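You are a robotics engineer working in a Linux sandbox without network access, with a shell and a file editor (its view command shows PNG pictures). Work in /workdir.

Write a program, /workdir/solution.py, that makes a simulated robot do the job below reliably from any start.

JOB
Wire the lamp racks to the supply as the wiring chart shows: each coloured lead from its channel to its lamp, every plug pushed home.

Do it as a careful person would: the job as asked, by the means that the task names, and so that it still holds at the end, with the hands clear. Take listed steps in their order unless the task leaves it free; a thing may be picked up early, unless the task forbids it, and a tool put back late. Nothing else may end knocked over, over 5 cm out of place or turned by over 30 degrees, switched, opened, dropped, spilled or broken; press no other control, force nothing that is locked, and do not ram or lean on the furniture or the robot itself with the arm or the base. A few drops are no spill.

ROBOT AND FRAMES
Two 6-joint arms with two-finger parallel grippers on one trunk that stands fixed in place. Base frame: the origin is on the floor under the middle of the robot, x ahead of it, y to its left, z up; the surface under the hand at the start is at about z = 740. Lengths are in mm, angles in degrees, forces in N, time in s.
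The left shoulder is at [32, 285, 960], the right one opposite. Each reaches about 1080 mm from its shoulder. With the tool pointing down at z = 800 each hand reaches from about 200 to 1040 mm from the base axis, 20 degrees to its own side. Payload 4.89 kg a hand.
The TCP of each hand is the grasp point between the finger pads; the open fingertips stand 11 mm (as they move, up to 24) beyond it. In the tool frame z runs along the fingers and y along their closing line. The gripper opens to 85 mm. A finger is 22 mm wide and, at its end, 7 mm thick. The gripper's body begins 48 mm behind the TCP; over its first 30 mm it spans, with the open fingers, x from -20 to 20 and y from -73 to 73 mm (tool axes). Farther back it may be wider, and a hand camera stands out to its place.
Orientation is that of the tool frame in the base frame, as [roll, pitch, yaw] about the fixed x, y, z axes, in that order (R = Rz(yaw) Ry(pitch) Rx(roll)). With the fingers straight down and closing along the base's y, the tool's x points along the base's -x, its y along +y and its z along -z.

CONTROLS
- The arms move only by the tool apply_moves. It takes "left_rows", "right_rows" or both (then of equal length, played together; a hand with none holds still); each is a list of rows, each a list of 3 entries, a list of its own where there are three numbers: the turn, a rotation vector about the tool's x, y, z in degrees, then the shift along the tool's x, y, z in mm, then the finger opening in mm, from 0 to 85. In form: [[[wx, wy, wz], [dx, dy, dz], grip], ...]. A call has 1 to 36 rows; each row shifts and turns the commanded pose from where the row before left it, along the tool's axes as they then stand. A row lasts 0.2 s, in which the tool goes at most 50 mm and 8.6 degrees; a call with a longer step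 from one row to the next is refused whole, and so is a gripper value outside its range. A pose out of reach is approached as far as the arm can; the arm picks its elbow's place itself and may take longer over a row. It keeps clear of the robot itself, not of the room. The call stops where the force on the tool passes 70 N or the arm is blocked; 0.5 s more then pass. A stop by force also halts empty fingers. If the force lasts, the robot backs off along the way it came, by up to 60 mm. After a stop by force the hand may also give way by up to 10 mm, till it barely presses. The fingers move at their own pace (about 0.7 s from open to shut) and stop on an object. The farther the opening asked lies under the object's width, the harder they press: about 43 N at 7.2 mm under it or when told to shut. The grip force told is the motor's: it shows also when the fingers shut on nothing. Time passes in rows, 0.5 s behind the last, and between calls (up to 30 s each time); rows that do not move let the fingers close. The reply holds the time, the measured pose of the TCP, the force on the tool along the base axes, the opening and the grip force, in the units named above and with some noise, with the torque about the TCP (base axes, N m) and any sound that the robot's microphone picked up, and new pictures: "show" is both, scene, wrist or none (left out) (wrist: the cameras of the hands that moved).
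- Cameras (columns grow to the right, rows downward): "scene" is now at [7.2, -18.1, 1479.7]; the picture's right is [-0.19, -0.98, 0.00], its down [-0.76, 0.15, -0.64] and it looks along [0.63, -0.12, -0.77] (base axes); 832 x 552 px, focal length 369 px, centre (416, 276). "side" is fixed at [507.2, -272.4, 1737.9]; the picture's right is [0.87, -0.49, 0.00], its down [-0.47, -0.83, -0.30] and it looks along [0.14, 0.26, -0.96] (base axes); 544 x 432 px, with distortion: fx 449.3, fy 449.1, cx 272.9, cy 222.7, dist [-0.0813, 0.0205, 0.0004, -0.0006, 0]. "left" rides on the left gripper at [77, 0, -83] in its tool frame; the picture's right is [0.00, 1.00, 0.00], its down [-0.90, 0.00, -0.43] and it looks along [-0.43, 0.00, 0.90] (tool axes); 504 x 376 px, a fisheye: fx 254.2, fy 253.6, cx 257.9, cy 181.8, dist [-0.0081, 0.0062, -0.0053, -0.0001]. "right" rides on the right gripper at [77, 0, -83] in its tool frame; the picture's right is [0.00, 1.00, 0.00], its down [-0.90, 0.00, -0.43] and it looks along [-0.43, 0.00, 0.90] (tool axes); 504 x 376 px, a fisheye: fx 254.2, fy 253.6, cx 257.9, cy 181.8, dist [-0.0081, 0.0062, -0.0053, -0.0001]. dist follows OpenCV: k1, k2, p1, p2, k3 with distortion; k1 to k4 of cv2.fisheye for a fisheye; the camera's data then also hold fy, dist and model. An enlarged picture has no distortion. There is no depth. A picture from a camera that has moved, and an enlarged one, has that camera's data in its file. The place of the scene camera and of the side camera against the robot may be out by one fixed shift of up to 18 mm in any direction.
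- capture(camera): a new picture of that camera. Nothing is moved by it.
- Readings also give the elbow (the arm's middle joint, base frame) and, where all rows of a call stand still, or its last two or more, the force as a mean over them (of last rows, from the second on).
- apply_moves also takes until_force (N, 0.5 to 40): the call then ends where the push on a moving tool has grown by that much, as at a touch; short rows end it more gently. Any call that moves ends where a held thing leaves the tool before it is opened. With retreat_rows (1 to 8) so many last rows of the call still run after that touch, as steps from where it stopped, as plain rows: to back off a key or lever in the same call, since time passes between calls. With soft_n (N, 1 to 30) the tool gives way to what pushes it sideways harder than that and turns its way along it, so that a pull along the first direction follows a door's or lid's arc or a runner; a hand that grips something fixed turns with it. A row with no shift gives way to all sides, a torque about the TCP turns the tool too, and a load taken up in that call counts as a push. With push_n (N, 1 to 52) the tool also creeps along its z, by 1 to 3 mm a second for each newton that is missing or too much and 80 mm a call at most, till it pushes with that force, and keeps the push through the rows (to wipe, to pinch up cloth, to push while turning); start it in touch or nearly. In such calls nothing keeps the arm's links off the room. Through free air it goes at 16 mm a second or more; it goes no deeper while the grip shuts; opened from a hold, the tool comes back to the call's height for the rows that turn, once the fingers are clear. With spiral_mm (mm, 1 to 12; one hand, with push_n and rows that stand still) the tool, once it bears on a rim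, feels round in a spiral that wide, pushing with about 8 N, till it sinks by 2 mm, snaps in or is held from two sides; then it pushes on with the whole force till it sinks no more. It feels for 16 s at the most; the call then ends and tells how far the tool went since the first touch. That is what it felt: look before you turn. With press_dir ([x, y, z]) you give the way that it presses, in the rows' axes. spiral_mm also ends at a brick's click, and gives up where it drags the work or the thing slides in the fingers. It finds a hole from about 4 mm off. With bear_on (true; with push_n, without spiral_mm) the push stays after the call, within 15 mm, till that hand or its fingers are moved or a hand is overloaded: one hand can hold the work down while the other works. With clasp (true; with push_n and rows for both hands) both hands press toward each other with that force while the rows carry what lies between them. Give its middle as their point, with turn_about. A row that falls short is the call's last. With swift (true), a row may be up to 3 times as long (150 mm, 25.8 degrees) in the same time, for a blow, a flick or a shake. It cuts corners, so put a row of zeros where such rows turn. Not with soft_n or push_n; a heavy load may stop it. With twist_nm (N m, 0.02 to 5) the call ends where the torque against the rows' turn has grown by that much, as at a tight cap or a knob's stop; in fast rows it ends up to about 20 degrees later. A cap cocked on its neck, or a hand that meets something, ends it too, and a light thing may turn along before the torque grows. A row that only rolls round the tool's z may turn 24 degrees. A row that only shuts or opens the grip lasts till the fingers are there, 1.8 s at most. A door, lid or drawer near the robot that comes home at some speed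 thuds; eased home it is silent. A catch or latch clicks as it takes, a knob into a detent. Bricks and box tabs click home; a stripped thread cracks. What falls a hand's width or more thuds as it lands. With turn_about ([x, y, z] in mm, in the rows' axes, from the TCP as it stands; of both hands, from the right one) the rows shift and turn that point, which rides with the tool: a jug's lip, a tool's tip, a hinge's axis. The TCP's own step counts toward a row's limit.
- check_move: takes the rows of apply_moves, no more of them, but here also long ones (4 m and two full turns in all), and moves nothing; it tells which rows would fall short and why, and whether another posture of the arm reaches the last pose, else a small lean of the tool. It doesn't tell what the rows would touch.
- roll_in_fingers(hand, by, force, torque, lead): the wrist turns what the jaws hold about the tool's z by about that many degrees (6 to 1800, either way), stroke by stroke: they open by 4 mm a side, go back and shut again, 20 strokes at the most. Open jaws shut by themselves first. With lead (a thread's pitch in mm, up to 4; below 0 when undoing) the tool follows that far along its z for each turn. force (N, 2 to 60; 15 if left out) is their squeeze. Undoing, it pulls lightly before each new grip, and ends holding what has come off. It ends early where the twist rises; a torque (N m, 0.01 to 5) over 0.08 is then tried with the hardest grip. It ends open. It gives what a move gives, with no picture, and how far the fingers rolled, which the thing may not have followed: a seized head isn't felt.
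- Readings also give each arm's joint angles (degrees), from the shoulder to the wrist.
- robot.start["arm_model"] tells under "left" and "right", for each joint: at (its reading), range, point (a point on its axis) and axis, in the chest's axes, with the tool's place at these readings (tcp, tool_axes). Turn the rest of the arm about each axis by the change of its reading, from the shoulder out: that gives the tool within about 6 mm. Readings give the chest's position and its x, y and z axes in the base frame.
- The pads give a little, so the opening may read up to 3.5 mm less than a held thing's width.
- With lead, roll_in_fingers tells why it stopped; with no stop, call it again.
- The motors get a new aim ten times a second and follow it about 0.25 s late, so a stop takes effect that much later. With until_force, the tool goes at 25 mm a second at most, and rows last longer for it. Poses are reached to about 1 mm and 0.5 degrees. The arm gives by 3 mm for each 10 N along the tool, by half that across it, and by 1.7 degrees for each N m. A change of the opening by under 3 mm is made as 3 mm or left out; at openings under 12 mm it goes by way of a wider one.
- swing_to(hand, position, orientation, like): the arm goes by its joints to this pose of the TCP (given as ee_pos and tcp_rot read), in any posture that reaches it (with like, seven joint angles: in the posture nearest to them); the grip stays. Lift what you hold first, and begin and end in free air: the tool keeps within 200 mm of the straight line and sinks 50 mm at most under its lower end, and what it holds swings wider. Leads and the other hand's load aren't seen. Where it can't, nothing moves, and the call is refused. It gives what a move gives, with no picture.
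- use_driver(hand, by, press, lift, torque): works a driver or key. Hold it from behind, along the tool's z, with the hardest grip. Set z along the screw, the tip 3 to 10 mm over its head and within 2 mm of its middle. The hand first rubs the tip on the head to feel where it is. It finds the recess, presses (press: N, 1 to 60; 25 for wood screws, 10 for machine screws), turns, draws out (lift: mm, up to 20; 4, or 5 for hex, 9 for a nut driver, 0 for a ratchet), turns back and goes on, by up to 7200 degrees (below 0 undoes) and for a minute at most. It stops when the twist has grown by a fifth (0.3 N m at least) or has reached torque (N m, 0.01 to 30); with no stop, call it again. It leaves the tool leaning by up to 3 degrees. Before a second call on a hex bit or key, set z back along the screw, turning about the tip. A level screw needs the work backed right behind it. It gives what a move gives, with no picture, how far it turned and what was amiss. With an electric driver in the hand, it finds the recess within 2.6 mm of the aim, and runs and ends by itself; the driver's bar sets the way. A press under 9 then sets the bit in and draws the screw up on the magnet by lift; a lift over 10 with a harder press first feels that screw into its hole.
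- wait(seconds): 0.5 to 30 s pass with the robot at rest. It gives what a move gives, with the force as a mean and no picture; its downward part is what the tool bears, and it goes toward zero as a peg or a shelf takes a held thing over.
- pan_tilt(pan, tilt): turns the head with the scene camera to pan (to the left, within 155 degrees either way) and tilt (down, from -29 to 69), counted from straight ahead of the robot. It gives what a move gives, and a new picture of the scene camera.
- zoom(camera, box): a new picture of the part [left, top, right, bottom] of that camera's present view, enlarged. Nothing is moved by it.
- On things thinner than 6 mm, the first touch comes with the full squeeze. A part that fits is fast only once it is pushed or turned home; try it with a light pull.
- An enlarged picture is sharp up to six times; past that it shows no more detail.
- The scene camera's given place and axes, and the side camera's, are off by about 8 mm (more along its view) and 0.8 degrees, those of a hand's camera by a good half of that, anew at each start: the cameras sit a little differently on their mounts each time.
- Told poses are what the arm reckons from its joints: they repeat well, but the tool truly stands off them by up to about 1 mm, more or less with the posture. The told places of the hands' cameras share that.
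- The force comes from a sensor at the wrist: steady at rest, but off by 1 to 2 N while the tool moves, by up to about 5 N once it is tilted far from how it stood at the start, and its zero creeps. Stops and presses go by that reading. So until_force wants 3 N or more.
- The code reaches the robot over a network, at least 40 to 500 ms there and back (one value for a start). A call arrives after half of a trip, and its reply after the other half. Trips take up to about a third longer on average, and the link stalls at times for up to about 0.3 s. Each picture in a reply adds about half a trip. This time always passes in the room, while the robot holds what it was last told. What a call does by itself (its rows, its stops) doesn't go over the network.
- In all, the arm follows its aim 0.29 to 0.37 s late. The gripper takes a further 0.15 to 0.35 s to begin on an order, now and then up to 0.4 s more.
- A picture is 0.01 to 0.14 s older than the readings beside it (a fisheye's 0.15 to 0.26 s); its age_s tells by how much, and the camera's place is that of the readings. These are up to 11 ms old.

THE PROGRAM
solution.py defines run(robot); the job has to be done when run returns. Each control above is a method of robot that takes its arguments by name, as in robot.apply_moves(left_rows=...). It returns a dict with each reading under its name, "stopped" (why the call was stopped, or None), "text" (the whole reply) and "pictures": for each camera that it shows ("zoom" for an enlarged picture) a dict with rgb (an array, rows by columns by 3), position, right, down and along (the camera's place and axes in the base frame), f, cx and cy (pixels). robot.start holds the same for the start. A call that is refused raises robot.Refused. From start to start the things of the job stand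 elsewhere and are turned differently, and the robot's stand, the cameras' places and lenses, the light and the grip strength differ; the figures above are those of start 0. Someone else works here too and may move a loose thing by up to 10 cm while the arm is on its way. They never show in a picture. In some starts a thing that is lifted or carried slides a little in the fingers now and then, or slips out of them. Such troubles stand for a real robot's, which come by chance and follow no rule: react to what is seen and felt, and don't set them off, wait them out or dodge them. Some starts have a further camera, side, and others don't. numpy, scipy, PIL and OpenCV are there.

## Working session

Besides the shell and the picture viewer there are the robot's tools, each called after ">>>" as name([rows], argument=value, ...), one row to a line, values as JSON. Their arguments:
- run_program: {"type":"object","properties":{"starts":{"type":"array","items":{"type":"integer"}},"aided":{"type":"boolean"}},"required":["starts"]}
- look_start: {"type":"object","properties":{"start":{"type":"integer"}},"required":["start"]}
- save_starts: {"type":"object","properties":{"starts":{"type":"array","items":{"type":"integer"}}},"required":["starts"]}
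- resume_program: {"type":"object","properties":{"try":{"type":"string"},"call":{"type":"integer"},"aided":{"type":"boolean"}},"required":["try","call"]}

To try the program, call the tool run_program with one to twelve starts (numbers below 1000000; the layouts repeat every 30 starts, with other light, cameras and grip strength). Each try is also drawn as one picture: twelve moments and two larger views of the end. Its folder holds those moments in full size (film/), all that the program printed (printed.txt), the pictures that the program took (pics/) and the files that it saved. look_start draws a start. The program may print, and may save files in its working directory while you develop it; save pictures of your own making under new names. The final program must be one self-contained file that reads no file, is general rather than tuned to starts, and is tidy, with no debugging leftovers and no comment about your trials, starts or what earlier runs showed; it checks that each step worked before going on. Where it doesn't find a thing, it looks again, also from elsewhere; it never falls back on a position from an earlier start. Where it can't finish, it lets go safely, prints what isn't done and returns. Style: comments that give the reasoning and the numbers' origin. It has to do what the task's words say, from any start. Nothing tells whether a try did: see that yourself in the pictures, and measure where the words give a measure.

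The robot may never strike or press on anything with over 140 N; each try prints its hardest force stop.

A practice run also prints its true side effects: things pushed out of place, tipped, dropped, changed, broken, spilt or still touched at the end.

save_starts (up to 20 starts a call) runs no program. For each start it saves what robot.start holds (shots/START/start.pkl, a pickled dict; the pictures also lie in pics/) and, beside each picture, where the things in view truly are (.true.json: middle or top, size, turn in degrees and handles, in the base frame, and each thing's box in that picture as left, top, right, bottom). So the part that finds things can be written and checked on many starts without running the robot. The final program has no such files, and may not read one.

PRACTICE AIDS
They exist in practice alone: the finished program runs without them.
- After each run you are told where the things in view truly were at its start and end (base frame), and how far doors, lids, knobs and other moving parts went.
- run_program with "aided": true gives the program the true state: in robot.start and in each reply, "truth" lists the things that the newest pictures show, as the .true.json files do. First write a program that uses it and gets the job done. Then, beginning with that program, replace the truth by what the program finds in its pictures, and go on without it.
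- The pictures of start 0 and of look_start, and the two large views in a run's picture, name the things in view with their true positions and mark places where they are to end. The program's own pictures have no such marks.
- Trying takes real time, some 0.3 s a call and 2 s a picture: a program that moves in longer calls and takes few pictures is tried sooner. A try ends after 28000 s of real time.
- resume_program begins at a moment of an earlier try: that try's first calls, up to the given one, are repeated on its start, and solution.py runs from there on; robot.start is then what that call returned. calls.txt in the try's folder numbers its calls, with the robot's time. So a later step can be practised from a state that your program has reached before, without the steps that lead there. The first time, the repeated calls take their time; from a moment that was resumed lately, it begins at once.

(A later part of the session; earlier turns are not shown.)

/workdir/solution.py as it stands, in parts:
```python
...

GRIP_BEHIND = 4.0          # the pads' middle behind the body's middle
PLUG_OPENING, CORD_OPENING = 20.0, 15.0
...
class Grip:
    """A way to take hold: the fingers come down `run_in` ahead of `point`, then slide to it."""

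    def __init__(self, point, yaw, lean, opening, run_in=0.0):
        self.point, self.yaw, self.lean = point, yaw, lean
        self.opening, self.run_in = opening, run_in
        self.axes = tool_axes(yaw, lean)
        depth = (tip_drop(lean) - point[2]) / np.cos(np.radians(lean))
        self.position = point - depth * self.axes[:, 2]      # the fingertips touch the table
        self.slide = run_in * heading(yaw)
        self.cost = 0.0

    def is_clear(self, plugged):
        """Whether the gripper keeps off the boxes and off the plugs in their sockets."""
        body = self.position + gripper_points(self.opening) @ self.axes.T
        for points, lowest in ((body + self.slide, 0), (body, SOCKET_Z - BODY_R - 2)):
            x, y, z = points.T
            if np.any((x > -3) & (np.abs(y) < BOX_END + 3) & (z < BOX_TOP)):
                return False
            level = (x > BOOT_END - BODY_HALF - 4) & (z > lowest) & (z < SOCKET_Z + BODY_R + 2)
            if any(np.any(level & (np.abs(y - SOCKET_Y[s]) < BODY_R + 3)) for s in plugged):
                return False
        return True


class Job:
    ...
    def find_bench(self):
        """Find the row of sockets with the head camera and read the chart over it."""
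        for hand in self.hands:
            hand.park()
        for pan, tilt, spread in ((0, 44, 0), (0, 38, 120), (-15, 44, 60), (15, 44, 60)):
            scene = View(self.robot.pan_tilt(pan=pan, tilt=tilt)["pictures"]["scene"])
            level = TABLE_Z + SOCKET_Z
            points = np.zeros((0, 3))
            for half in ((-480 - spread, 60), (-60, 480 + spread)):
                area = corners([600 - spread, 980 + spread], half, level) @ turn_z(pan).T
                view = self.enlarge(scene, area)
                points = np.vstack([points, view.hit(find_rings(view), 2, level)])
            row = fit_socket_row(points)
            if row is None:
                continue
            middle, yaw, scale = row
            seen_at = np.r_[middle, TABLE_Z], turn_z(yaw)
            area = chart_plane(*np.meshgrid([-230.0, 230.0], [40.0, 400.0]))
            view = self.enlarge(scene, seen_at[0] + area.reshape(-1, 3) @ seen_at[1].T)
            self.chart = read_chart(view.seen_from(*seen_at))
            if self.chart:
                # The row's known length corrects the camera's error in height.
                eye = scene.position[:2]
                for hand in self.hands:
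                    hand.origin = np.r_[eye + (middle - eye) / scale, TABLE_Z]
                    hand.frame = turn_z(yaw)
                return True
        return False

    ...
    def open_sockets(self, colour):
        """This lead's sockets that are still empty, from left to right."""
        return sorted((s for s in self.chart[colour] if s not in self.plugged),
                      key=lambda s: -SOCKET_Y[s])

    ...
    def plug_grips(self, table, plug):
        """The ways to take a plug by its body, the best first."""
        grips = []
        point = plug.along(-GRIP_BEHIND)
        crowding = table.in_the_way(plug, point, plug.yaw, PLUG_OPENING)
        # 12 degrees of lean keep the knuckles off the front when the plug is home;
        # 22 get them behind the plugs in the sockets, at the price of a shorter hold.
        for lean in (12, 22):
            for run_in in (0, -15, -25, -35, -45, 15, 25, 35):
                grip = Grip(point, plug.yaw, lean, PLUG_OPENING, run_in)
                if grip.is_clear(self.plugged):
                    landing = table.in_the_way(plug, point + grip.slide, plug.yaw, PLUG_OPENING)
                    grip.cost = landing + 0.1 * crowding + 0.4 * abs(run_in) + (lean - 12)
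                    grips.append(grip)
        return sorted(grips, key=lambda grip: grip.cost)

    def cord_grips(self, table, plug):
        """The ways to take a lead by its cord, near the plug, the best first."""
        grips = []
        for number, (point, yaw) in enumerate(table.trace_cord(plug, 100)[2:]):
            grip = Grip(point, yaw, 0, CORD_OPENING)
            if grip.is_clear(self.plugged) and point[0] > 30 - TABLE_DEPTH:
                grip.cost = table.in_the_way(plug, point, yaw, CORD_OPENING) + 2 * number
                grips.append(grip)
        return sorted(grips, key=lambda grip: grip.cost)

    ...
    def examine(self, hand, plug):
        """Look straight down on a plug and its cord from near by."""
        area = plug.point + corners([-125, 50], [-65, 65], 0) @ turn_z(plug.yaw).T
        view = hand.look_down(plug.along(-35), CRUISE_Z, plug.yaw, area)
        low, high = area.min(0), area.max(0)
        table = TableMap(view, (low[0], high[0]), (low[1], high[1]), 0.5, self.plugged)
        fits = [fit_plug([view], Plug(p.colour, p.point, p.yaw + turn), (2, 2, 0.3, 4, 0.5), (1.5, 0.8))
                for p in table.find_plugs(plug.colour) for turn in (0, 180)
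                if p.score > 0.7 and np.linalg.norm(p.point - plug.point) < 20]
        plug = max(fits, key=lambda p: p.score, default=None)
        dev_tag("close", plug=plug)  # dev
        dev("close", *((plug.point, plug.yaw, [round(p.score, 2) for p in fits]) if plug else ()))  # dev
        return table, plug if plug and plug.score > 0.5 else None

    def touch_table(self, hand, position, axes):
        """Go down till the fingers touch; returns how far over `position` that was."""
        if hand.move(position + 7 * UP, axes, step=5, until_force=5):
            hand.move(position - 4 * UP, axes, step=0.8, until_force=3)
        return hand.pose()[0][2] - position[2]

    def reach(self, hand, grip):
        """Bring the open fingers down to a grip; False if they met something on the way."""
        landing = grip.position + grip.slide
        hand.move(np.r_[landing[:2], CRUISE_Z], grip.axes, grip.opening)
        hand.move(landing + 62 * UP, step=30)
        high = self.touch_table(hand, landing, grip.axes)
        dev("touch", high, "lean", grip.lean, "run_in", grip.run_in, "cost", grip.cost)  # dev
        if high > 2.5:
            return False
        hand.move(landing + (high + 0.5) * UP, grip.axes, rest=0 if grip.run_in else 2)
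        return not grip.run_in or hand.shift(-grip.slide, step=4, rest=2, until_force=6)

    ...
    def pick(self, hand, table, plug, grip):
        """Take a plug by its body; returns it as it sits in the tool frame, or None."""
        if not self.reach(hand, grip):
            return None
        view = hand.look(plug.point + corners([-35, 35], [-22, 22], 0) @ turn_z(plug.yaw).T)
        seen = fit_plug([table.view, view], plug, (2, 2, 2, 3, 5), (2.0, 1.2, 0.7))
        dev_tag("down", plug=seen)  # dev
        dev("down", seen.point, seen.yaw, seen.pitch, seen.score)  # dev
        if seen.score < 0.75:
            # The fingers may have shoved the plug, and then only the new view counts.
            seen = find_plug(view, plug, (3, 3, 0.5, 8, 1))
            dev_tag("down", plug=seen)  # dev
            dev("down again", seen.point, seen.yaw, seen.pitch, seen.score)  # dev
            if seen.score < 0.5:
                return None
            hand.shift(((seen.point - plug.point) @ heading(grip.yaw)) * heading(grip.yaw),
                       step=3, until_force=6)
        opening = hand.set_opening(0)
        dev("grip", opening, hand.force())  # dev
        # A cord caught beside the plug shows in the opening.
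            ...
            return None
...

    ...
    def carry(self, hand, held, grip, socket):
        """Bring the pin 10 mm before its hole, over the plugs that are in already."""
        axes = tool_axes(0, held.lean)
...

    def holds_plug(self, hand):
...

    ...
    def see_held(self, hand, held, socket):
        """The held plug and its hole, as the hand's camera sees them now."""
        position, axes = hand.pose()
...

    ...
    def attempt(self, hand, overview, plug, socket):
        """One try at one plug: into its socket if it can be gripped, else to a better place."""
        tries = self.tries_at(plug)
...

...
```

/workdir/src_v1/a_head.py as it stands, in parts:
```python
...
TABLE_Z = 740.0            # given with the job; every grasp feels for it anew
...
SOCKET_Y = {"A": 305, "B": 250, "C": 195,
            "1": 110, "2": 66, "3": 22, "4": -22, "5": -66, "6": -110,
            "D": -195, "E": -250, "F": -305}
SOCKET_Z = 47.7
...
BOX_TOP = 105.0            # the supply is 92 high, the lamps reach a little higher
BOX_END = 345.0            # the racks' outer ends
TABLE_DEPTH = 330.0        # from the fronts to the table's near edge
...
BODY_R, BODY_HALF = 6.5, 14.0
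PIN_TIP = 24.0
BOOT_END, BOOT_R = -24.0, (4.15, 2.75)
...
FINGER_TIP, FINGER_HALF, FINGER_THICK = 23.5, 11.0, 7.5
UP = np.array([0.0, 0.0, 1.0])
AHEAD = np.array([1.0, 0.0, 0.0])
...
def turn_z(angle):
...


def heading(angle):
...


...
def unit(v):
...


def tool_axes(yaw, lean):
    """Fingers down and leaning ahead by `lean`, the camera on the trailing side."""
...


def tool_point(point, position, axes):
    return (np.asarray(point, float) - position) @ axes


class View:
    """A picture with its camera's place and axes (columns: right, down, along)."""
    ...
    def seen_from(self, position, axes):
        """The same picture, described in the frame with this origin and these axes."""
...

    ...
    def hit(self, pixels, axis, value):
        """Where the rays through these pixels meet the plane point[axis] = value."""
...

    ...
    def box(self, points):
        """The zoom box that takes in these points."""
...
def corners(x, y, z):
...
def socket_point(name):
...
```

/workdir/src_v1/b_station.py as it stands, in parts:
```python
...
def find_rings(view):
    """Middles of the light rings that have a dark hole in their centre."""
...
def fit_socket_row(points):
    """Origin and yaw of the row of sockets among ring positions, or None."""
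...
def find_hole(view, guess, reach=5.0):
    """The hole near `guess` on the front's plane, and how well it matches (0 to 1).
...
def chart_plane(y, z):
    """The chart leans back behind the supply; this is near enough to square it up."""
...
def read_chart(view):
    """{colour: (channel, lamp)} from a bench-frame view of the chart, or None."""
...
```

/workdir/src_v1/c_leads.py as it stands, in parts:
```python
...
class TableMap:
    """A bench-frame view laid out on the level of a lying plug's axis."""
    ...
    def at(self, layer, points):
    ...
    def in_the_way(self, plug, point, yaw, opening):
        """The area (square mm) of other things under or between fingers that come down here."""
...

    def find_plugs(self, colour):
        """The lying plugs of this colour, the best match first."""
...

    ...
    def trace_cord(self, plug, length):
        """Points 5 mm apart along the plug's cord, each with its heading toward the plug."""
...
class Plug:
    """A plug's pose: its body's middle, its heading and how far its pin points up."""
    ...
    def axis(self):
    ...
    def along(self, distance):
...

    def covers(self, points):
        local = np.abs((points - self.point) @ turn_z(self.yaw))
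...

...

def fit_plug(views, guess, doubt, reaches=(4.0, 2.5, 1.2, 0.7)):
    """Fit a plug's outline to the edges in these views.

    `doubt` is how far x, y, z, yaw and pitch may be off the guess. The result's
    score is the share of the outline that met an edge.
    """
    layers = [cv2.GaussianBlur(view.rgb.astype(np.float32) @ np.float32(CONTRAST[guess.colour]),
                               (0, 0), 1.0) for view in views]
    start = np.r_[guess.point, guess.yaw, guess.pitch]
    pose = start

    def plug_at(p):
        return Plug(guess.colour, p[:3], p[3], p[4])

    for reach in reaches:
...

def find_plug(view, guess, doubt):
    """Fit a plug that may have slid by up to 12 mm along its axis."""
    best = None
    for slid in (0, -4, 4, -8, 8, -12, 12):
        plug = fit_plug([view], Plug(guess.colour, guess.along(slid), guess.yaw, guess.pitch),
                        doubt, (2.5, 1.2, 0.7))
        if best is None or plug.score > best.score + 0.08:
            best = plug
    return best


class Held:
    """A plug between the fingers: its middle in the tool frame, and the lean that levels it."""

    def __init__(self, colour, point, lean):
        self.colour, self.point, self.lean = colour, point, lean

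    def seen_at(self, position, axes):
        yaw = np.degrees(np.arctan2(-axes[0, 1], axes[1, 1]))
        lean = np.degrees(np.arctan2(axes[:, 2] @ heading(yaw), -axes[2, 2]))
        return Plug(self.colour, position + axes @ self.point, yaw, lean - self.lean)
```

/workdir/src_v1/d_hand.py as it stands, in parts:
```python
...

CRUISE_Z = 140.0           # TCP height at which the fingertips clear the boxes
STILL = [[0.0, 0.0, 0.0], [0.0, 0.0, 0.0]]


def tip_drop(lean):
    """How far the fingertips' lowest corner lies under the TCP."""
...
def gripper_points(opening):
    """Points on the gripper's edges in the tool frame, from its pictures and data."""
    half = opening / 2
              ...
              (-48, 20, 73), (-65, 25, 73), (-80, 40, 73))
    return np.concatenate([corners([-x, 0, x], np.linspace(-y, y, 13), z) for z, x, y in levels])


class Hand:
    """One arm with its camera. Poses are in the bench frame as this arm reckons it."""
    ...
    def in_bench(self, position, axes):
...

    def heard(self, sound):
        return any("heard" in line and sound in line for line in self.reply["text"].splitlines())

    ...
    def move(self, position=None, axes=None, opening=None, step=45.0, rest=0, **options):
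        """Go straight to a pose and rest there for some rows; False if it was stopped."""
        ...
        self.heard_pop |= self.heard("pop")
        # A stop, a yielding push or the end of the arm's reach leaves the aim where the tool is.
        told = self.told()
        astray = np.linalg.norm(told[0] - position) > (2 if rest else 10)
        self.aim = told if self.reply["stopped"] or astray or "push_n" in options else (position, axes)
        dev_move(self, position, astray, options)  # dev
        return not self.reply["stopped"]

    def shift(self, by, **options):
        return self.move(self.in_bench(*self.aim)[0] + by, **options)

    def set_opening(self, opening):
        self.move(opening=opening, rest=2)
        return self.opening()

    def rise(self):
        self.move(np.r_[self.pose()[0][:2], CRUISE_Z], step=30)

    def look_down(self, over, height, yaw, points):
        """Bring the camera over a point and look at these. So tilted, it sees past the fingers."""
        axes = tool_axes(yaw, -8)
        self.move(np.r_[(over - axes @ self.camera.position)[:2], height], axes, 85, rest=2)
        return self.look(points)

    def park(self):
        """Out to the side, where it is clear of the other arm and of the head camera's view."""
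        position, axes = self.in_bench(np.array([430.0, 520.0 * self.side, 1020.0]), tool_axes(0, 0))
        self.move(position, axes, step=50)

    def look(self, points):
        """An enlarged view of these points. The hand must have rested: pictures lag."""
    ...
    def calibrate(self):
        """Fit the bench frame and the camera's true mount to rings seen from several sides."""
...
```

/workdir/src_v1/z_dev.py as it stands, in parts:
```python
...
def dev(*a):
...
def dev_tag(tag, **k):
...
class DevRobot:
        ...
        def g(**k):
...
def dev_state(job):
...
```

```bash
cd /workdir && python3 - <<'E'
import re
# ---- hand
s=open('src/d_hand.py').read()
s=s.replace('''CRUISE_Z = 140.0           # TCP height at which the fingertips clear the boxes
''','''CRUISE_Z = 140.0           # TCP height at which the fingertips clear the boxes
FREE_Z = 240.0             # and at which no plugged-in cord (390 long) can reach them
TOW_FORCE = 7.0            # a free lead pulls with under 2 N; a plug comes out at over 10
''')
s=s.replace('''    return np.concatenate([corners([-x, 0, x], np.linspace(-y, y, 13), z) for z, x, y in levels])
''','''    camera = corners([55, 100], [-25, 0, 25], [-60, -100])
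    return np.vstack([camera] + [corners([-x, 0, x], np.linspace(-y, y, 13), z)
                                 for z, x, y in levels])
''')
s=s.replace('''    def heard(self, sound):''','''    def squeeze(self):
        return self.reply[self.name + "_gripper_force"]

    def heard(self, sound):''')
s=s.replace('''        # A stop, a yielding push or the end of the arm's reach leaves the aim where the tool is.
        told = self.told()
        astray = np.linalg.norm(told[0] - position) > (2 if rest else 10)
        self.aim = told if self.reply["stopped"] or astray or "push_n" in options else (position, axes)
''','''        # A stop, a load or the end of the arm's reach leaves the aim where the tool is.
        told = self.told()
        askew = Rotation.from_matrix(told[1].T @ axes).magnitude() > np.radians(1)
        astray = np.linalg.norm(told[0] - position) > 2 or askew
        self.aim = told if self.reply["stopped"] or astray else (position, axes)
''')
s=s.replace('''    def shift(self, by, **options):
        return self.move(self.in_bench(*self.aim)[0] + by, **options)
''','''    def shift(self, by, **options):
        return self.move(self.in_bench(*self.aim)[0] + by, **options)

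    def feel(self, position, axes=None, **options):
        """Move among the cords: slowly, and only till one of them holds the hand back."""
        return self.move(position, axes, step=5, until_force=TOW_FORCE, **options)
''')
s=s.replace('''    def rise(self):
        self.move(np.r_[self.pose()[0][:2], CRUISE_Z], step=30)
''','''    def rise(self):
        """Up and out of the cords.

        A cord that lies round the fingers clings to their rubber and draws tight. So
        the way leads toward the fronts, where it is slack, and gives in to every pull.
        """
        for _ in range(10):
            if self.move([-70, self.pose()[0][1], FREE_Z], step=5, until_force=5):
                return
            position = self.pose()[0]
            pull = unit(self.force() * [1, 1, 0] + 0.5 * AHEAD)
            goal = position + 15 * pull
            goal[0] = min(goal[0], max(position[0], -60))
            self.feel(goal)
''')
s=s.replace("self.move(position, axes, step=50)","self.move(position, axes, step=50, rest=1)")
open('src/d_hand.py','w').write(s)

# ---- plug fit about a pivot
s=open('src/c_leads.py').read()
s=s.replace('''def fit_plug(views, guess, doubt, reaches=(4.0, 2.5, 1.2, 0.7)):
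    """Fit a plug's outline to the edges in these views.

    `doubt` is how far x, y, z, yaw and pitch may be off the guess. The result's
    score is the share of the outline that met an edge.
    """''','''def fit_plug(views, guess, doubt, reaches=(4.0, 2.5, 1.2, 0.7), about=0.0):
    """Fit a plug's outline to the edges in these views.

    `doubt` is how far the point `about` along its axis (x, y, z), its yaw and its pitch
    may be off the guess. The result's score is the share of the outline that met an edge.
    """''')
s=s.replace('''    start = np.r_[guess.point, guess.yaw, guess.pitch]
    pose = start

    def plug_at(p):
        return Plug(guess.colour, p[:3], p[3], p[4])
''','''    pose = start = np.r_[guess.along(about), guess.yaw, guess.pitch]

    def plug_at(p):
        return Plug(guess.colour, p[:3], p[3], p[4]).slid(-about)
''')
s=s.replace('''    def covers(self, points):''','''    def slid(self, distance):
        return Plug(self.colour, self.along(distance), self.yaw, self.pitch)

    def covers(self, points):''')
s=s.replace('''def find_plug(view, guess, doubt):
    """Fit a plug that may have slid by up to 12 mm along its axis."""
    best = None
    for slid in (0, -4, 4, -8, 8, -12, 12):
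        plug = fit_plug([view], Plug(guess.colour, guess.along(slid), guess.yaw, guess.pitch),
                        doubt, (2.5, 1.2, 0.7))
        if best is None or plug.score > best.score + 0.08:
            best = plug
    return best
''','''def best_fit(view, guesses, doubt, about=0.0):
    """The fit from the first guess, unless that from a later one is clearly better."""
    best = None
    for guess in guesses:
        plug = fit_plug([view], guess, doubt, (2.5, 1.2, 0.7), about)
        if best is None or plug.score > best.score + 0.08:
            best = plug
    return best


def find_plug(view, guess, doubt):
    """Fit a plug that may have slid by up to 12 mm along its axis."""
    return best_fit(view, [guess.slid(by) for by in (0, -4, 4, -8, 8, -12, 12)], doubt)


def find_socketed(view, colour, socket):
    """Fit a plug whose pin is in this socket. Part way in, it droops and skews."""
    poses = [(0, 0, 0), (3, 0, 0)] + [(6, yaw, pitch) for pitch in (3, 14) for yaw in (0, -9, 9)]
    guesses = [Plug(colour, socket_point(socket), yaw, pitch).slid(-BODY_HALF - out)
               for out, yaw, pitch in poses]
    return best_fit(view, guesses, (3, 0.7, 0.7, 4, 4), BODY_HALF + 4)
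''')
open('src/c_leads.py','w').write(s)
E
cat > src/e_job.py <<'E'
# -------------------------------------------------------------------- the job

GRIP_BEHIND = 4.0          # the pads' middle behind the body's middle
PLUG_OPENING, CORD_OPENING = 20.0, 15.0
WRIST_TURN = 125.0         # the last joint has 175 either way, and the shoulder uses up to 45
ROUNDS = 70                # twelve plugs take about fifteen

# Where a hand's camera looks for loose plugs (x, y to the hand's own side, TCP height).
# The first place shows the hand's whole half; the others see round what hides a plug.
VIEWPOINTS = ((-168, 170, 260), (-130, 300, 200), (-130, 30, 200), (-110, 170, 200),
              (-240, 260, 220), (-240, 60, 220), (-168, -100, 260))


class Grip:
    """A way to take hold: the fingers come down `run_in` ahead of `point`, then slide to it."""

    def __init__(self, point, yaw, lean, opening, run_in=0.0):
        self.point, self.yaw, self.lean = point, yaw, lean
        self.opening, self.run_in = opening, run_in
        self.axes = tool_axes(yaw, lean)
        depth = (tip_drop(lean) - point[2]) / np.cos(np.radians(lean))
        self.position = point - depth * self.axes[:, 2]      # the fingertips touch the table
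        self.slide = run_in * heading(yaw)
        self.cost = 0.0

    def is_clear(self, plugged):
        """Whether the gripper keeps off the boxes and off the plugs in their sockets."""
        body = self.position + gripper_points(self.opening) @ self.axes.T
        for points, lowest in ((body + self.slide, 0), (body, SOCKET_Z - BODY_R - 2)):
            x, y, z = points.T
            if np.any((x > -3) & (np.abs(y) < BOX_END + 3) & (z < BOX_TOP)):
                return False
            level = (x > BOOT_END - BODY_HALF - 4) & (z > lowest) & (z < SOCKET_Z + BODY_R + 2)
            if any(np.any(level & (np.abs(y - SOCKET_Y[s]) < BODY_R + 3)) for s in plugged):
                return False
        return abs(self.yaw) < WRIST_TURN


class Job:
    def __init__(self, robot):
        self.robot = robot
        self.hands = [Hand(robot, "left"), Hand(robot, "right")]
        self.chart = {}
        self.plugged = {}                      # socket: colour, for each pin in a socket
        self.home = set()                      # the sockets whose plugs were seen to be home
        self.setbacks = []                     # (colour, place) of each try at a loose plug
        self.chance = np.random.default_rng(0)

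    # ---- finding the bench

    def enlarge(self, scene, points):
        return View(self.robot.zoom(camera="scene", box=scene.box(points))["pictures"]["zoom"])

    def find_bench(self):
        """Find the row of sockets with the head camera and read the chart over it."""
        for pan, tilt, spread in ((0, 44, 0), (0, 38, 120), (-15, 44, 60), (15, 44, 60)):
            scene = View(self.robot.pan_tilt(pan=pan, tilt=tilt)["pictures"]["scene"])
            level = TABLE_Z + SOCKET_Z
            points = np.zeros((0, 3))
            for half in ((-480 - spread, 60), (-60, 480 + spread)):
                area = corners([600 - spread, 980 + spread], half, level) @ turn_z(pan).T
                view = self.enlarge(scene, area)
                points = np.vstack([points, view.hit(find_rings(view), 2, level)])
            row = fit_socket_row(points)
            if row is None:
                continue
            middle, yaw, scale = row
            seen_at = np.r_[middle, TABLE_Z], turn_z(yaw)
            area = chart_plane(*np.meshgrid([-230.0, 230.0], [40.0, 400.0]))
            view = self.enlarge(scene, seen_at[0] + area.reshape(-1, 3) @ seen_at[1].T)
            self.chart = read_chart(view.seen_from(*seen_at)) or {}
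            if self.chart:
                # The row's known length corrects the camera's error in height.
                eye = scene.position[:2]
                for hand in self.hands:
                    hand.origin = np.r_[eye + (middle - eye) / scale, TABLE_Z]
                    hand.frame = turn_z(yaw)
                return True
        return False

    def make_way(self, hand):
        for other in self.hands:
            if other is not hand:
                other.park()

    # ---- choosing a plug

    def open_sockets(self, colour):
        """This lead's sockets that are still empty, from left to right."""
        return sorted((s for s in self.chart[colour] if s not in self.plugged),
                      key=lambda s: -SOCKET_Y[s])

    def colours_of(self, hand):
        """The unfinished leads that go to the rack on this hand's side."""
        return [c for c, (_, lamp) in self.chart.items()
                if SOCKET_Y[lamp] * hand.side > 0 and self.open_sockets(c)]

    def survey(self, hand, viewpoint):
        x, y, height = np.multiply(viewpoint, [1, hand.side, 1])
        view = hand.look_down([x, y, 0], height, 0, corners([-310, 10], [y - height, y + height], 0))
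        dev_tag("over")  # dev
        return TableMap(view, (15 - TABLE_DEPTH, 0), (y - 300, y + 300), 1.0, self.plugged)

    def tries_at(self, plug):
        return sum(colour == plug.colour and np.linalg.norm(place - plug.point) < 20
                   for colour, place in self.setbacks)

    def plug_grips(self, table, plug):
        """The ways to take a plug by its body, the best first."""
        grips = []
        point = plug.along(-GRIP_BEHIND)
        crowding = table.in_the_way(plug, point, plug.yaw, PLUG_OPENING)
        # 12 degrees of lean keep the knuckles off the front when the plug is home;
        # 22 get them behind the plugs in the sockets, at the price of a shorter hold.
        for lean in (12, 22):
            for run_in in (0, -15, -25, -35, -45, 15, 25, 35):
                grip = Grip(point, plug.yaw, lean, PLUG_OPENING, run_in)
                if grip.is_clear(self.plugged):
                    landing = table.in_the_way(plug, point + grip.slide, plug.yaw, PLUG_OPENING)
                    grip.cost = landing + 0.1 * crowding + 0.4 * abs(run_in) + (lean - 12)
                    grips.append(grip)
        return sorted(grips, key=lambda grip: grip.cost)

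    def cord_grips(self, table, plug):
        """The ways to take a lead by its cord, near the plug, the best first."""
        grips = []
        for number, (point, yaw) in enumerate(table.trace_cord(plug, 170)[2:]):
            grip = Grip(point, (yaw + 90) % 180 - 90, 0, CORD_OPENING)
            if grip.is_clear(self.plugged) and point[0] > 30 - TABLE_DEPTH:
                grip.cost = table.in_the_way(plug, point, yaw, CORD_OPENING) + 2 * number
                grips.append(grip)
        return sorted(grips, key=lambda grip: grip.cost)

    def options(self, hand, table, least):
        """(cost, hand, plug, socket) for each loose plug of this hand's leads."""
        for colour in self.colours_of(hand):
            sockets = self.open_sockets(colour)
            plugs = sorted((p for p in table.find_plugs(colour) if p.score > least),
                           key=lambda p: 0.05 * self.tries_at(p) - p.score)[:len(sockets)]
            for plug, socket in zip(sorted(plugs, key=lambda p: -p.point[1]), sockets):
                grips = self.plug_grips(table, plug)
                cost = 4 * min(grips[0].cost if grips else np.inf, 100) + 150 * self.tries_at(plug)
                # Plugs near the fronts go first, before others are plugged in over them.
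                cost -= max(p.point[0] for p in plugs)
                if len(sockets) == 1:
                    cost -= 700
                else:
                    # A lead is a springy U, and its other plug trails behind. Drawn away
                    # from that plug, the U opens and leaves it lying within reach.
                    outward = (SOCKET_Y[socket] - plug.point[1]) * (1 if socket == sockets[0] else -1)
                    cost += 2 * np.clip(70 - outward, 0, 100)
                dev("  option", colour, socket, plug.point[:2], round(plug.yaw), plug.score, (round(grips[0].cost), grips[0].lean, grips[0].run_in) if grips else None, round(cost))  # dev
                yield cost, hand, plug, socket

    def choose(self):
        """The (hand, plug, socket) to go on with, or None if no loose plug shows anywhere."""
        hands = [hand for hand in self.hands if self.colours_of(hand)]
        hands.sort(key=lambda hand: min(len(self.open_sockets(c)) for c in self.colours_of(hand)))
        options = []
        for number, viewpoint in enumerate(VIEWPOINTS):
            for hand in hands:
                if number:
                    self.make_way(hand)
                options += self.options(hand, self.survey(hand, viewpoint), 0.65 if number else 0.75)
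                # Only the other end of a lead that is begun costs less than nothing.
                if any(option[0] < 0 for option in options):
                    break
            if any(self.tries_at(plug) < 4 + 2 * number for _, _, plug, _ in options):
                break
        return min(options, key=lambda option: option[0])[1:] if options else None

    # ---- taking hold

    def examine(self, hand, plug, wide):
        """Look straight down on a plug and its cord from near by."""
        span = ([-200, 50], [-110, 110]) if wide else ([-125, 50], [-65, 65])
        area = plug.point + corners(*span, 0) @ turn_z(plug.yaw).T
        view = hand.look_down(plug.along(-50 if wide else -35), CRUISE_Z + 30 * wide,
                              np.clip(plug.yaw, -100, 100), area)
        low, high = area.min(0), area.max(0)
        table = TableMap(view, (low[0], high[0]), (low[1], high[1]), 0.5, self.plugged)
        fits = [fit_plug([view], Plug(p.colour, p.point, p.yaw + turn), (2, 2, 0.3, 4, 0.5), (1.5, 0.8))
                for p in table.find_plugs(plug.colour) for turn in (0, 180)
                if np.linalg.norm(p.point - plug.point) < 20]
        plug = max(fits, key=lambda p: p.score - 0.01 * np.linalg.norm(p.point - plug.point), default=None)
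        dev_tag("close", plug=plug)  # dev
        dev("close", *((plug.point, plug.yaw, [round(p.score, 2) for p in fits]) if plug else ()))  # dev
        return table, plug if plug and plug.score > 0.5 else None

    def touch_table(self, hand, position, axes):
        """Go down till the fingers touch; returns how far over `position` that was."""
        if hand.move(position + 7 * UP, axes, step=5, until_force=5):
            hand.move(position - 4 * UP, axes, step=0.8, until_force=3)
        return hand.pose()[0][2] - position[2]

    def reach(self, hand, grip):
        """Bring the open fingers down to a grip; False if they met something on the way."""
        landing = grip.position + grip.slide
        if not (hand.move(np.r_[landing[:2], CRUISE_Z], grip.axes, grip.opening, rest=1)
                and hand.move(landing + 62 * UP, grip.axes, step=30)):
            return False
        high = self.touch_table(hand, landing, grip.axes)
        dev("touch", high, "lean", grip.lean, "run_in", grip.run_in, "cost", grip.cost)  # dev
        if high > 2.5:
            return False
        hand.move(landing + (high + 0.5) * UP, grip.axes, rest=0 if grip.run_in else 2)
        return not grip.run_in or hand.shift(-grip.slide, step=4, rest=2, until_force=6)

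    def withdraw(self, hand, grip, lift=1.0):
        """Open, and leave where the fingers came down: that way is known to be free."""
        hand.set_opening(grip.opening + 2)
        position = hand.pose()[0]
        back = (grip.position + grip.slide - position) * [1, 1, 0]
        if np.linalg.norm(back) > 5:
            hand.feel(position + lift * UP)
            hand.feel(position + lift * UP + back, grip.axes)
        hand.rise()

    def pick(self, hand, table, plug, grip):
        """Take a plug by its body; returns it as it sits in the fingers, or None."""
        if not self.reach(hand, grip):
            return None
        view = hand.look(plug.point + corners([-35, 35], [-22, 22], 0) @ turn_z(plug.yaw).T)
        seen = fit_plug([table.view, view], plug, (2, 2, 2, 3, 5), (2.0, 1.2, 0.7))
        dev_tag("down", plug=seen)  # dev
        dev("down", seen.point, seen.yaw, seen.pitch, seen.score)  # dev
        if seen.score < 0.75:
            # The plug may have been shoved, and then only the new view counts.
            seen = find_plug(view, plug, (3, 3, 0.5, 8, 1))
            dev_tag("down", plug=seen)  # dev
            dev("down again", seen.point, seen.yaw, seen.pitch, seen.score)  # dev
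            if seen.score < 0.5:
                return None
            hand.shift(((seen.point - plug.point) @ heading(grip.yaw)) * heading(grip.yaw),
                       step=3, until_force=6)
        opening = hand.set_opening(0)
        dev("grip", opening, hand.squeeze())  # dev
        # A cord caught beside the plug shows in the opening.
        return Held(seen, *hand.pose()) if abs(opening - 2 * BODY_R) < 0.8 else None

    def plan_tow(self, table, plug, grip, tries):
        """The short shift and turn of the cord that leave its plug best placed for a grip."""
        others = table.all_but(plug)
        turn = -np.sign(plug.yaw) * 45 * (abs(plug.yaw) > 70)
        fingers = corners(np.arange(-14, 15, 2), np.arange(-19, 20, 2), 0)
        plans = []
        for shift in (length * heading(way) for way in range(0, 360, 30) for length in (30, 45, 60)):
            point = grip.point + shift + turn_z(turn) @ (plug.point - grip.point)
            end = Grip(grip.point + shift, grip.yaw + turn, 0, CORD_OPENING)
            if not end.is_clear(self.plugged) or min(point[0], end.point[0]) < 60 - TABLE_DEPTH:
                continue
            swept = grip.point + np.linspace(0, 1, 8)[:, None, None] * shift + 0.6 * fingers
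            cost = (400 * table.at(others, point + fingers @ turn_z(plug.yaw + turn).T).mean()
                    + 150 * table.at(others, swept).mean()
                    + 0.3 * np.linalg.norm(shift)
                    # A cord pulls its plug better than it pushes it.
                    + 0.3 * shift @ plug.axis
                    # 85 mm from the fronts the gripper fits in any direction.
                    + 2 * max(point[0] + 85, 0) + 2 * max(abs(point[1]) - BOX_END, 0)
                    # What came to nothing here before is not just repeated.
                    + 8 * tries * self.chance.normal())
            plans.append((cost, shift))
        return min(plans, key=lambda plan: plan[0], default=(0, -40 * AHEAD))[1], turn

    def tow(self, hand, grip, shift, turn):
        """Move a plug that can't be taken where it lies by its cord."""
        dev("tow", grip.point, grip.yaw, "by", shift, turn)  # dev
        if self.reach(hand, grip) and 2 < hand.set_opening(0) < 9:
            hand.feel(hand.pose()[0] + shift + 3 * UP, turn_z(turn) @ grip.axes)
        dev("towed", hand.opening())  # dev
        self.withdraw(hand, grip, lift=2 * BODY_R)

    # ---- plugging in

    def carry(self, hand, held, grip, socket):
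        """Bring the pin 10 mm before its hole, over the plugs that are in already."""
        before, axes = held.pose_for(socket_point(socket) - 10 * AHEAD)
        out = hand.pose()[0] + 2 * UP + (grip.slide if grip.run_in < 0 else 0)
        high = before[2] + 28
        path = [(np.r_[min(out[0], -65), out[1], high], grip.axes),
                (np.r_[-70, before[1], high], axes)]
        if grip.run_in < 0:
            path.insert(0, (out, grip.axes))
        return (all(hand.feel(*pose) for pose in path) and hand.feel(before, axes, rest=2)
                and hand.holds_plug())

    def put_down(self, hand):
        """Lay what the fingers hold on the table, away from the fronts, and let go."""
        if hand.opening() > 1.5:
            position, axes = hand.pose()
            hand.feel(np.r_[min(position[0], -100), position[1:]])
            self.touch_table(hand, np.r_[hand.pose()[0][:2], FINGER_TIP + 6], axes)
        hand.set_opening(PLUG_OPENING + 2)
        hand.rise()

    def look_at_socket(self, hand, socket):
        return hand.look(socket_point(socket) + corners([-70, 5], [-20, 20], [0, 10]))

    def see_held(self, hand, held, socket):
        """The held plug and its hole, as the hand's camera sees them now."""
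        guess = held.seen_at(*hand.pose())
        view = self.look_at_socket(hand, socket)
        plug = find_plug(view, guess, (2, 1, 1, 1, 3))
        hole, match = find_hole(view, socket_point(socket))
        dev_tag("before", plug=plug, guess=guess)  # dev
        dev("before", held.point, "moved", plug.point - guess.point, plug.yaw, plug.pitch, plug.score, "hole", hole - socket_point(socket), match)  # dev
        return plug if plug.score > 0.4 else guess, hole if match > 0.6 else socket_point(socket)

    def insert(self, hand, held, socket):
        """Push a held plug in as hard as the pads allow; True once its pin is in the socket."""
        for miss in ((0, 0.5), (0, 1.5), (0, -0.7)):
            plug, hole = self.see_held(hand, held, socket)
            held = Held(plug, *hand.pose(), centred=False)
            position, axes = held.pose_for([-3, hole[1] + miss[0], SOCKET_Z + miss[1]])
            # The aim moves by what the tool has to move: the two differ by up to 1 mm.
            hand.move(position, axes, step=3)
            # The plug slides between the pads at 0.8 of their squeeze; the arm gives 0.3 mm a newton.
            force = float(np.clip(0.7 * hand.squeeze(), 12, 30))
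            hand.shift((15 + 0.3 * force) * AHEAD, step=1.0, until_force=force)
            dev("pushed", force, hand.pose()[0] - position, hand.force(), hand.heard("snap"))  # dev
            if hand.heard("snap"):
                return True
            hand.move(rest=2)
            guess = held.seen_at(*hand.pose())
            plug = find_plug(self.look_at_socket(hand, socket), guess, (3, 1, 1, 1, 5))
            dev_tag("stalled", plug=plug)  # dev
            dev("stalled", plug.along(PIN_TIP) - socket_point(socket), plug.pitch, plug.score)  # dev
            if plug.along(PIN_TIP)[0] > 2:
                hand.set_opening(PLUG_OPENING)
                self.press_home(hand, held.colour, socket)
                return True
            held = Held(plug, *hand.pose(), centred=False)
            hand.move(*held.pose_for(socket_point(socket) - 10 * AHEAD), step=3, rest=2)
            if not hand.holds_plug():
                break
        return False

    def press_home(self, hand, colour, socket):
        """Push a plug that is part way in by its shoulder, with the fingers shut on its boot."""
        plug = find_socketed(self.look_at_socket(hand, socket), colour, socket)
        dev_tag("press", plug=plug)  # dev
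        dev("press", plug.along(PIN_TIP) - socket_point(socket), plug.yaw, plug.pitch, plug.score)  # dev
        if plug.score < 0.4:
            plug = Plug(colour, socket_point(socket) - (BODY_HALF + 6) * AHEAD, 0)
        shoulder = plug.along(-BODY_HALF)
        axes = tool_axes(0, 5)
        behind = shoulder - (FINGER_HALF + 3) * AHEAD - axes @ [0, 0, FINGER_TIP - 9]
        if not hand.feel(behind, axes):
            return
        opening = hand.set_opening(0)
        dev("on boot", opening)  # dev
        if opening > 2 * BODY_R - 2:
            return
        hand.shift((socket_point(socket) - shoulder) * [0, 1, 1] + 0.5 * UP, step=2)
        hand.shift(30 * AHEAD, step=1.0, until_force=40)
        dev("pressed", hand.pose()[0] - behind, hand.force(), hand.heard("snap"))  # dev

    def leave_socket(self, hand):
        hand.set_opening(PLUG_OPENING)
        hand.rise()

    def attempt(self, hand, plug, socket):
        """One try at one plug: into its socket if it can be gripped, else to a better place."""
        tries = self.tries_at(plug)
        self.setbacks.append((plug.colour, plug.point))
        for wide in (False, True):
            table, found = self.examine(hand, plug, wide)
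            if found is None:
                continue
            grips, tows = self.plug_grips(table, found), self.cord_grips(table, found)
            dev("grips", [(round(g.cost), g.lean, g.run_in) for g in grips[:4]], "tows", [round(g.cost) for g in tows[:3]], "tries", tries)  # dev
            if tows and (not grips or tries % 2 or grips[0].cost > max(70, tows[0].cost)):
                grip = tows[(tries // 2 * 3) % len(tows)]
                return self.tow(hand, grip, *self.plan_tow(table, found, grip, tries))
            if grips:
                return self.plug_in(hand, table, found, grips[tries // 2 % len(grips)], socket)

    def plug_in(self, hand, table, plug, grip, socket):
        held = self.pick(hand, table, plug, grip)
        if held is None:
            self.withdraw(hand, grip)
        elif self.carry(hand, held, grip, socket) and self.insert(hand, held, socket):
            self.plugged[socket] = plug.colour
            self.leave_socket(hand)
        else:
            self.put_down(hand)

    # ---- checking

    def inspect(self):
        """Look at every plug in a socket; press those that stand out and note those that fell."""
        self.home = set()
        for hand, group in zip(np.repeat(self.hands, 2), ("ABC", "123", "456", "DEF")):
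            sockets = [s for s in group if s in self.plugged]
            if not sockets:
                continue
            self.make_way(hand)
            middle = socket_point(group[1])
            view = hand.look_down(middle - 65 * AHEAD, CRUISE_Z, 0, middle + corners([-60, 10], [-75, 75], 0))
            dev_tag("check")  # dev
            for socket in sockets:
                plug = find_socketed(view, self.plugged[socket], socket)
                match = find_hole(view, socket_point(socket))[1]
                dev("check", socket, plug.along(BODY_HALF) - socket_point(socket), plug.yaw, plug.pitch, plug.score, "hole", match)  # dev
                if plug.score > 0.4 and plug.along(BODY_HALF)[0] > -2:
                    self.home.add(socket)
                elif match > 0.8:
                    del self.plugged[socket]
                else:
                    axes = tool_axes(0, 5)
                    hand.move(np.r_[-50, SOCKET_Y[socket], CRUISE_Z], axes, PLUG_OPENING, rest=1)
                    if hand.feel(np.r_[-50, SOCKET_Y[socket], SOCKET_Z + FINGER_TIP + 15], rest=2):
                        self.press_home(hand, self.plugged[socket], socket)
                    self.leave_socket(hand)
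        for hand in self.hands:
            hand.heard_pop = False

    def wire(self):
        for _ in range(ROUNDS):
            dev_state(self)  # dev
            if len(self.plugged) == len(SOCKET_Y) or any(hand.heard_pop for hand in self.hands):
                self.inspect()
                if len(self.home) == len(SOCKET_Y):
                    return
            if len(self.plugged) < len(SOCKET_Y):
                choice = self.choose()
                if choice is None:
                    return
                dev("=====", choice[1].colour, choice[2])  # dev
                self.make_way(choice[0])
                self.home = set()
                self.attempt(*choice)

    def work(self):
        self.make_way(None)
        if not self.find_bench():
            return
        for hand in self.hands:
            self.make_way(hand)
            hand.calibrate()
        self.wire()
        self.make_way(None)
        print("plugged", len(self.plugged), "home", len(self.home))


def run(robot):
    Job(robot).work()
E
python3 - <<'E'
s=open('/workdir/src/c_leads.py').read()
i=s.index('class Held:')
s=s[:i]+'''class Held:
    """A plug between the fingers: its middle in the tool frame, and the lean that levels it."""

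    def __init__(self, plug, position, axes, centred=True):
        self.colour = plug.colour
        self.point = (plug.point - position) @ axes
        if centred:
            self.point[1] = 0.0
        self.lean = yaw_and_lean(axes)[1] - plug.pitch

    def seen_at(self, position, axes):
        yaw, lean = yaw_and_lean(axes)
        return Plug(self.colour, position + axes @ self.point, yaw, lean - self.lean)

    def pose_for(self, tip):
        """The tool's pose that puts the pin's tip here, square to the front.

        With under 8 degrees of lean the knuckles would reach the front before the plug is home.
        """
        axes = tool_axes(0, np.clip(self.lean, 8, 35))
        return tip - self.seen_at(np.zeros(3), axes).along(PIN_TIP), axes


'''
s=s.replace('''    def find_plugs(self, colour):''','''    def all_but(self, plug):
        """What lies on the table beside this plug and the near part of its cord."""
        others = self.taken * ~plug.covers(self.points)
        for point, _ in self.trace_cord(plug, 170):
            row, column = (point[:2] - self.origin) / self.step
            cv2.circle(others, (int(column), int(row)), int(5 / self.step), 0, -1)
        return others

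    def find_plugs(self, colour):''')
open('/workdir/src/c_leads.py','w').write(s)
s=open('/workdir/src/a_head.py').read()
s=s.replace('''def tool_point(point, position, axes):
    return (np.asarray(point, float) - position) @ axes
''','''def yaw_and_lean(axes):
    yaw = np.degrees(np.arctan2(-axes[0, 1], axes[1, 1]))
    return yaw, np.degrees(np.arctan2(axes[:, 2] @ heading(yaw), -axes[2, 2]))
''')
open('/workdir/src/a_head.py','w').write(s)
s=open('/workdir/src/d_hand.py').read()
s=s.replace('''    def heard(self, sound):''','''    def holds_plug(self):
        return abs(self.opening() - 2 * BODY_R) < 1.5

    def heard(self, sound):''')
s=s.replace('''        position, axes = self.in_bench(np.array([430.0, 520.0 * self.side, 1020.0]), tool_axes(0, 0))
        self.move(position, axes, step=50, rest=1)''','''        place = np.array([430.0, 520.0 * self.side, 1020.0])
        if np.linalg.norm(self.told()[0] - place) > 20:
            self.move(*self.in_bench(place, tool_axes(0, 0)), step=50, rest=1)''')
open('/workdir/src/d_hand.py','w').write(s)
E
grep -n "hidden |=" src/c_leads.py; python3 build.py
```

```text
46:            hidden |= (x > BOOT_END - BODY_HALF) & (np.abs(y - SOCKET_Y[socket]) < BODY_R + 2)
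1317 lines
```

```bash
cd /workdir && python3 - <<'E'
s=open('src/e_job.py').read()
s=s.replace('''                if number:
                    self.make_way(hand)
''','''                self.make_way(hand)
''')
s=s.replace('''            # The aim moves by what the tool has to move: the two differ by up to 1 mm.
''','')
open('src/e_job.py','w').write(s)
E
cat > p3.py <<'E'
def probe(job, left, right):
    job.plugged = {"B": "blue", "3": "blue", "2": "yellow", "C": "yellow", "F": "white", "5": "white", "6": "black", "E": "black", "A": "red"}
    left.order = 17.0
    dev("at", left.pose()[0], left.force())
    left.rise()
    dev("risen", left.pose()[0], left.force())
    job.inspect()
E
python3 build.py probe 011_start15 263 p3.py
```

```text
1324 lines
```

>>> resume_program(try="011_start15", call=263)

```text
start 15: the program ran to its end; ended at 568 s after 10 calls; force stops 0; side effects: none; picture: runs/014_start15/film.png
truly, at the start (base frame, mm): red lead middle [388.0, 173.0, 746.0]; red plug middle [501.0, 140.0, 747.0], turned -112.0 degrees; red plug middle [470.0, 96.0, 746.0], turned -121.0 degrees; yellow lead middle [420.0, 190.0, 744.0]; yellow plug middle [514.0, 256.0, 746.0], turned -70.0 degrees; yellow plug middle [536.0, 204.0, 746.0], turned -68.0 degrees; blue lead middle [487.0, -110.0, 743.0]; blue plug middle [587.0, -44.0, 746.0], turned -69.0 degrees; blue plug middle [598.0, -102.0, 746.0], turned -68.0 degrees; green lead middle [412.0, -184.0, 744.0]; green plug middle [519.0, -213.0, 746.0], turned -118.0 degrees; green plug middle [501.0, -262.0, 746.0], turned -119.0 degrees; white lead middle [395.0, -112.0, 745.0]; white plug middle [519.0, -119.0, 747.0], turned -100.0 degrees; white plug middle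 [489.0, -154.0, 747.0], turned -95.0 degrees; black lead middle [311.0, -299.0, 741.0]
truly, at the end (base frame, mm): red lead middle [501.0, 148.0, 763.0]; red plug middle [616.0, 234.0, 788.0], turned 92.0 degrees; red plug middle [553.0, 81.0, 747.0], turned 69.0 degrees; yellow lead middle [511.0, 77.0, 767.0]; yellow plug middle [616.0, 125.0, 788.0], turned -90.0 degrees; yellow plug middle [616.0, -4.0, 788.0], turned -91.0 degrees; blue lead middle [521.0, 71.0, 768.0]; blue plug middle [616.0, 180.0, 788.0], turned -89.0 degrees; blue plug middle [616.0, -48.0, 788.0], turned -91.0 degrees; green lead middle [429.0, -183.0, 746.0]; green plug middle [516.0, -250.0, 749.0], turned -142.0 degrees; green plug middle [506.0, -265.0, 747.0], turned -126.0 degrees; white lead middle [524.0, -253.0, 767.0]; white plug middle [616.0, -136.0, 788.0], turned -89.0 degrees; white plug middle [616.0, -375.0, 788.0], turned -91.0 degrees; black lead middle [510.0, -250.0, 766.0]
[263|0s] at [-149.5  172.2   28. ] [ 0.8 -0.8 -0.3]
[264|551s] risen [-70.7 171.7 239.3] [-0.2 -0.2 -0.2]
[265|553s]    move l [ -1.7 252.8 138.4] aim [ -0.3 253.9 140. ] F [-0.7  0.  -0.4] op 85.3 ASTRAY {}  []
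[266|553s] check A [-0.4 -0.1 -0.2] 1.19 1.21 1.0 hole 0.55
[266|553s] check B [-0.1 -0.2 -0.5] 0.95 2.63 1.0 hole 0.48
[266|553s] check C [ 0.1 -0.  -0.4] 0.49 2.25 1.0 hole 0.12
[268|556s] check 2 [-0.3 -0.1 -0.4] -0.39 1.53 1.0 hole 0.15
[268|556s] check 3 [-0.4  0.  -0.4] -1.32 2.44 1.0 hole 0.49
[271|564s] check 5 [ 1.   0.2 -0.2] 0.64 1.0 0.89 hole -0.0
[271|564s] check 6 [-0.1  0.2 -0.4] 0.34 1.83 1.0 hole 0.46
[273|567s] check E [-0.7 -0.1 -0.3] 0.33 1.92 1.0 hole 0.48
[273|567s] check F [-1.1  0.1 -0.1] -0.83 0.39 1.0 hole 0.1
```

```bash
cd /workdir && tail -4 runs/011_start15/calls.txt; cat > p3.py <<'E'
def probe(job, left, right):
    job.plugged = {s: c for c in job.chart for s in job.chart[c]}
    job.inspect()
    job.inspect()
E
python3 build.py probe 011_start15 341 p3.py
```

```text
341 700.9 s apply_moves
342 702.4 s apply_moves
343 702.5 s zoom
344 704.7 s apply_moves
1321 lines
```

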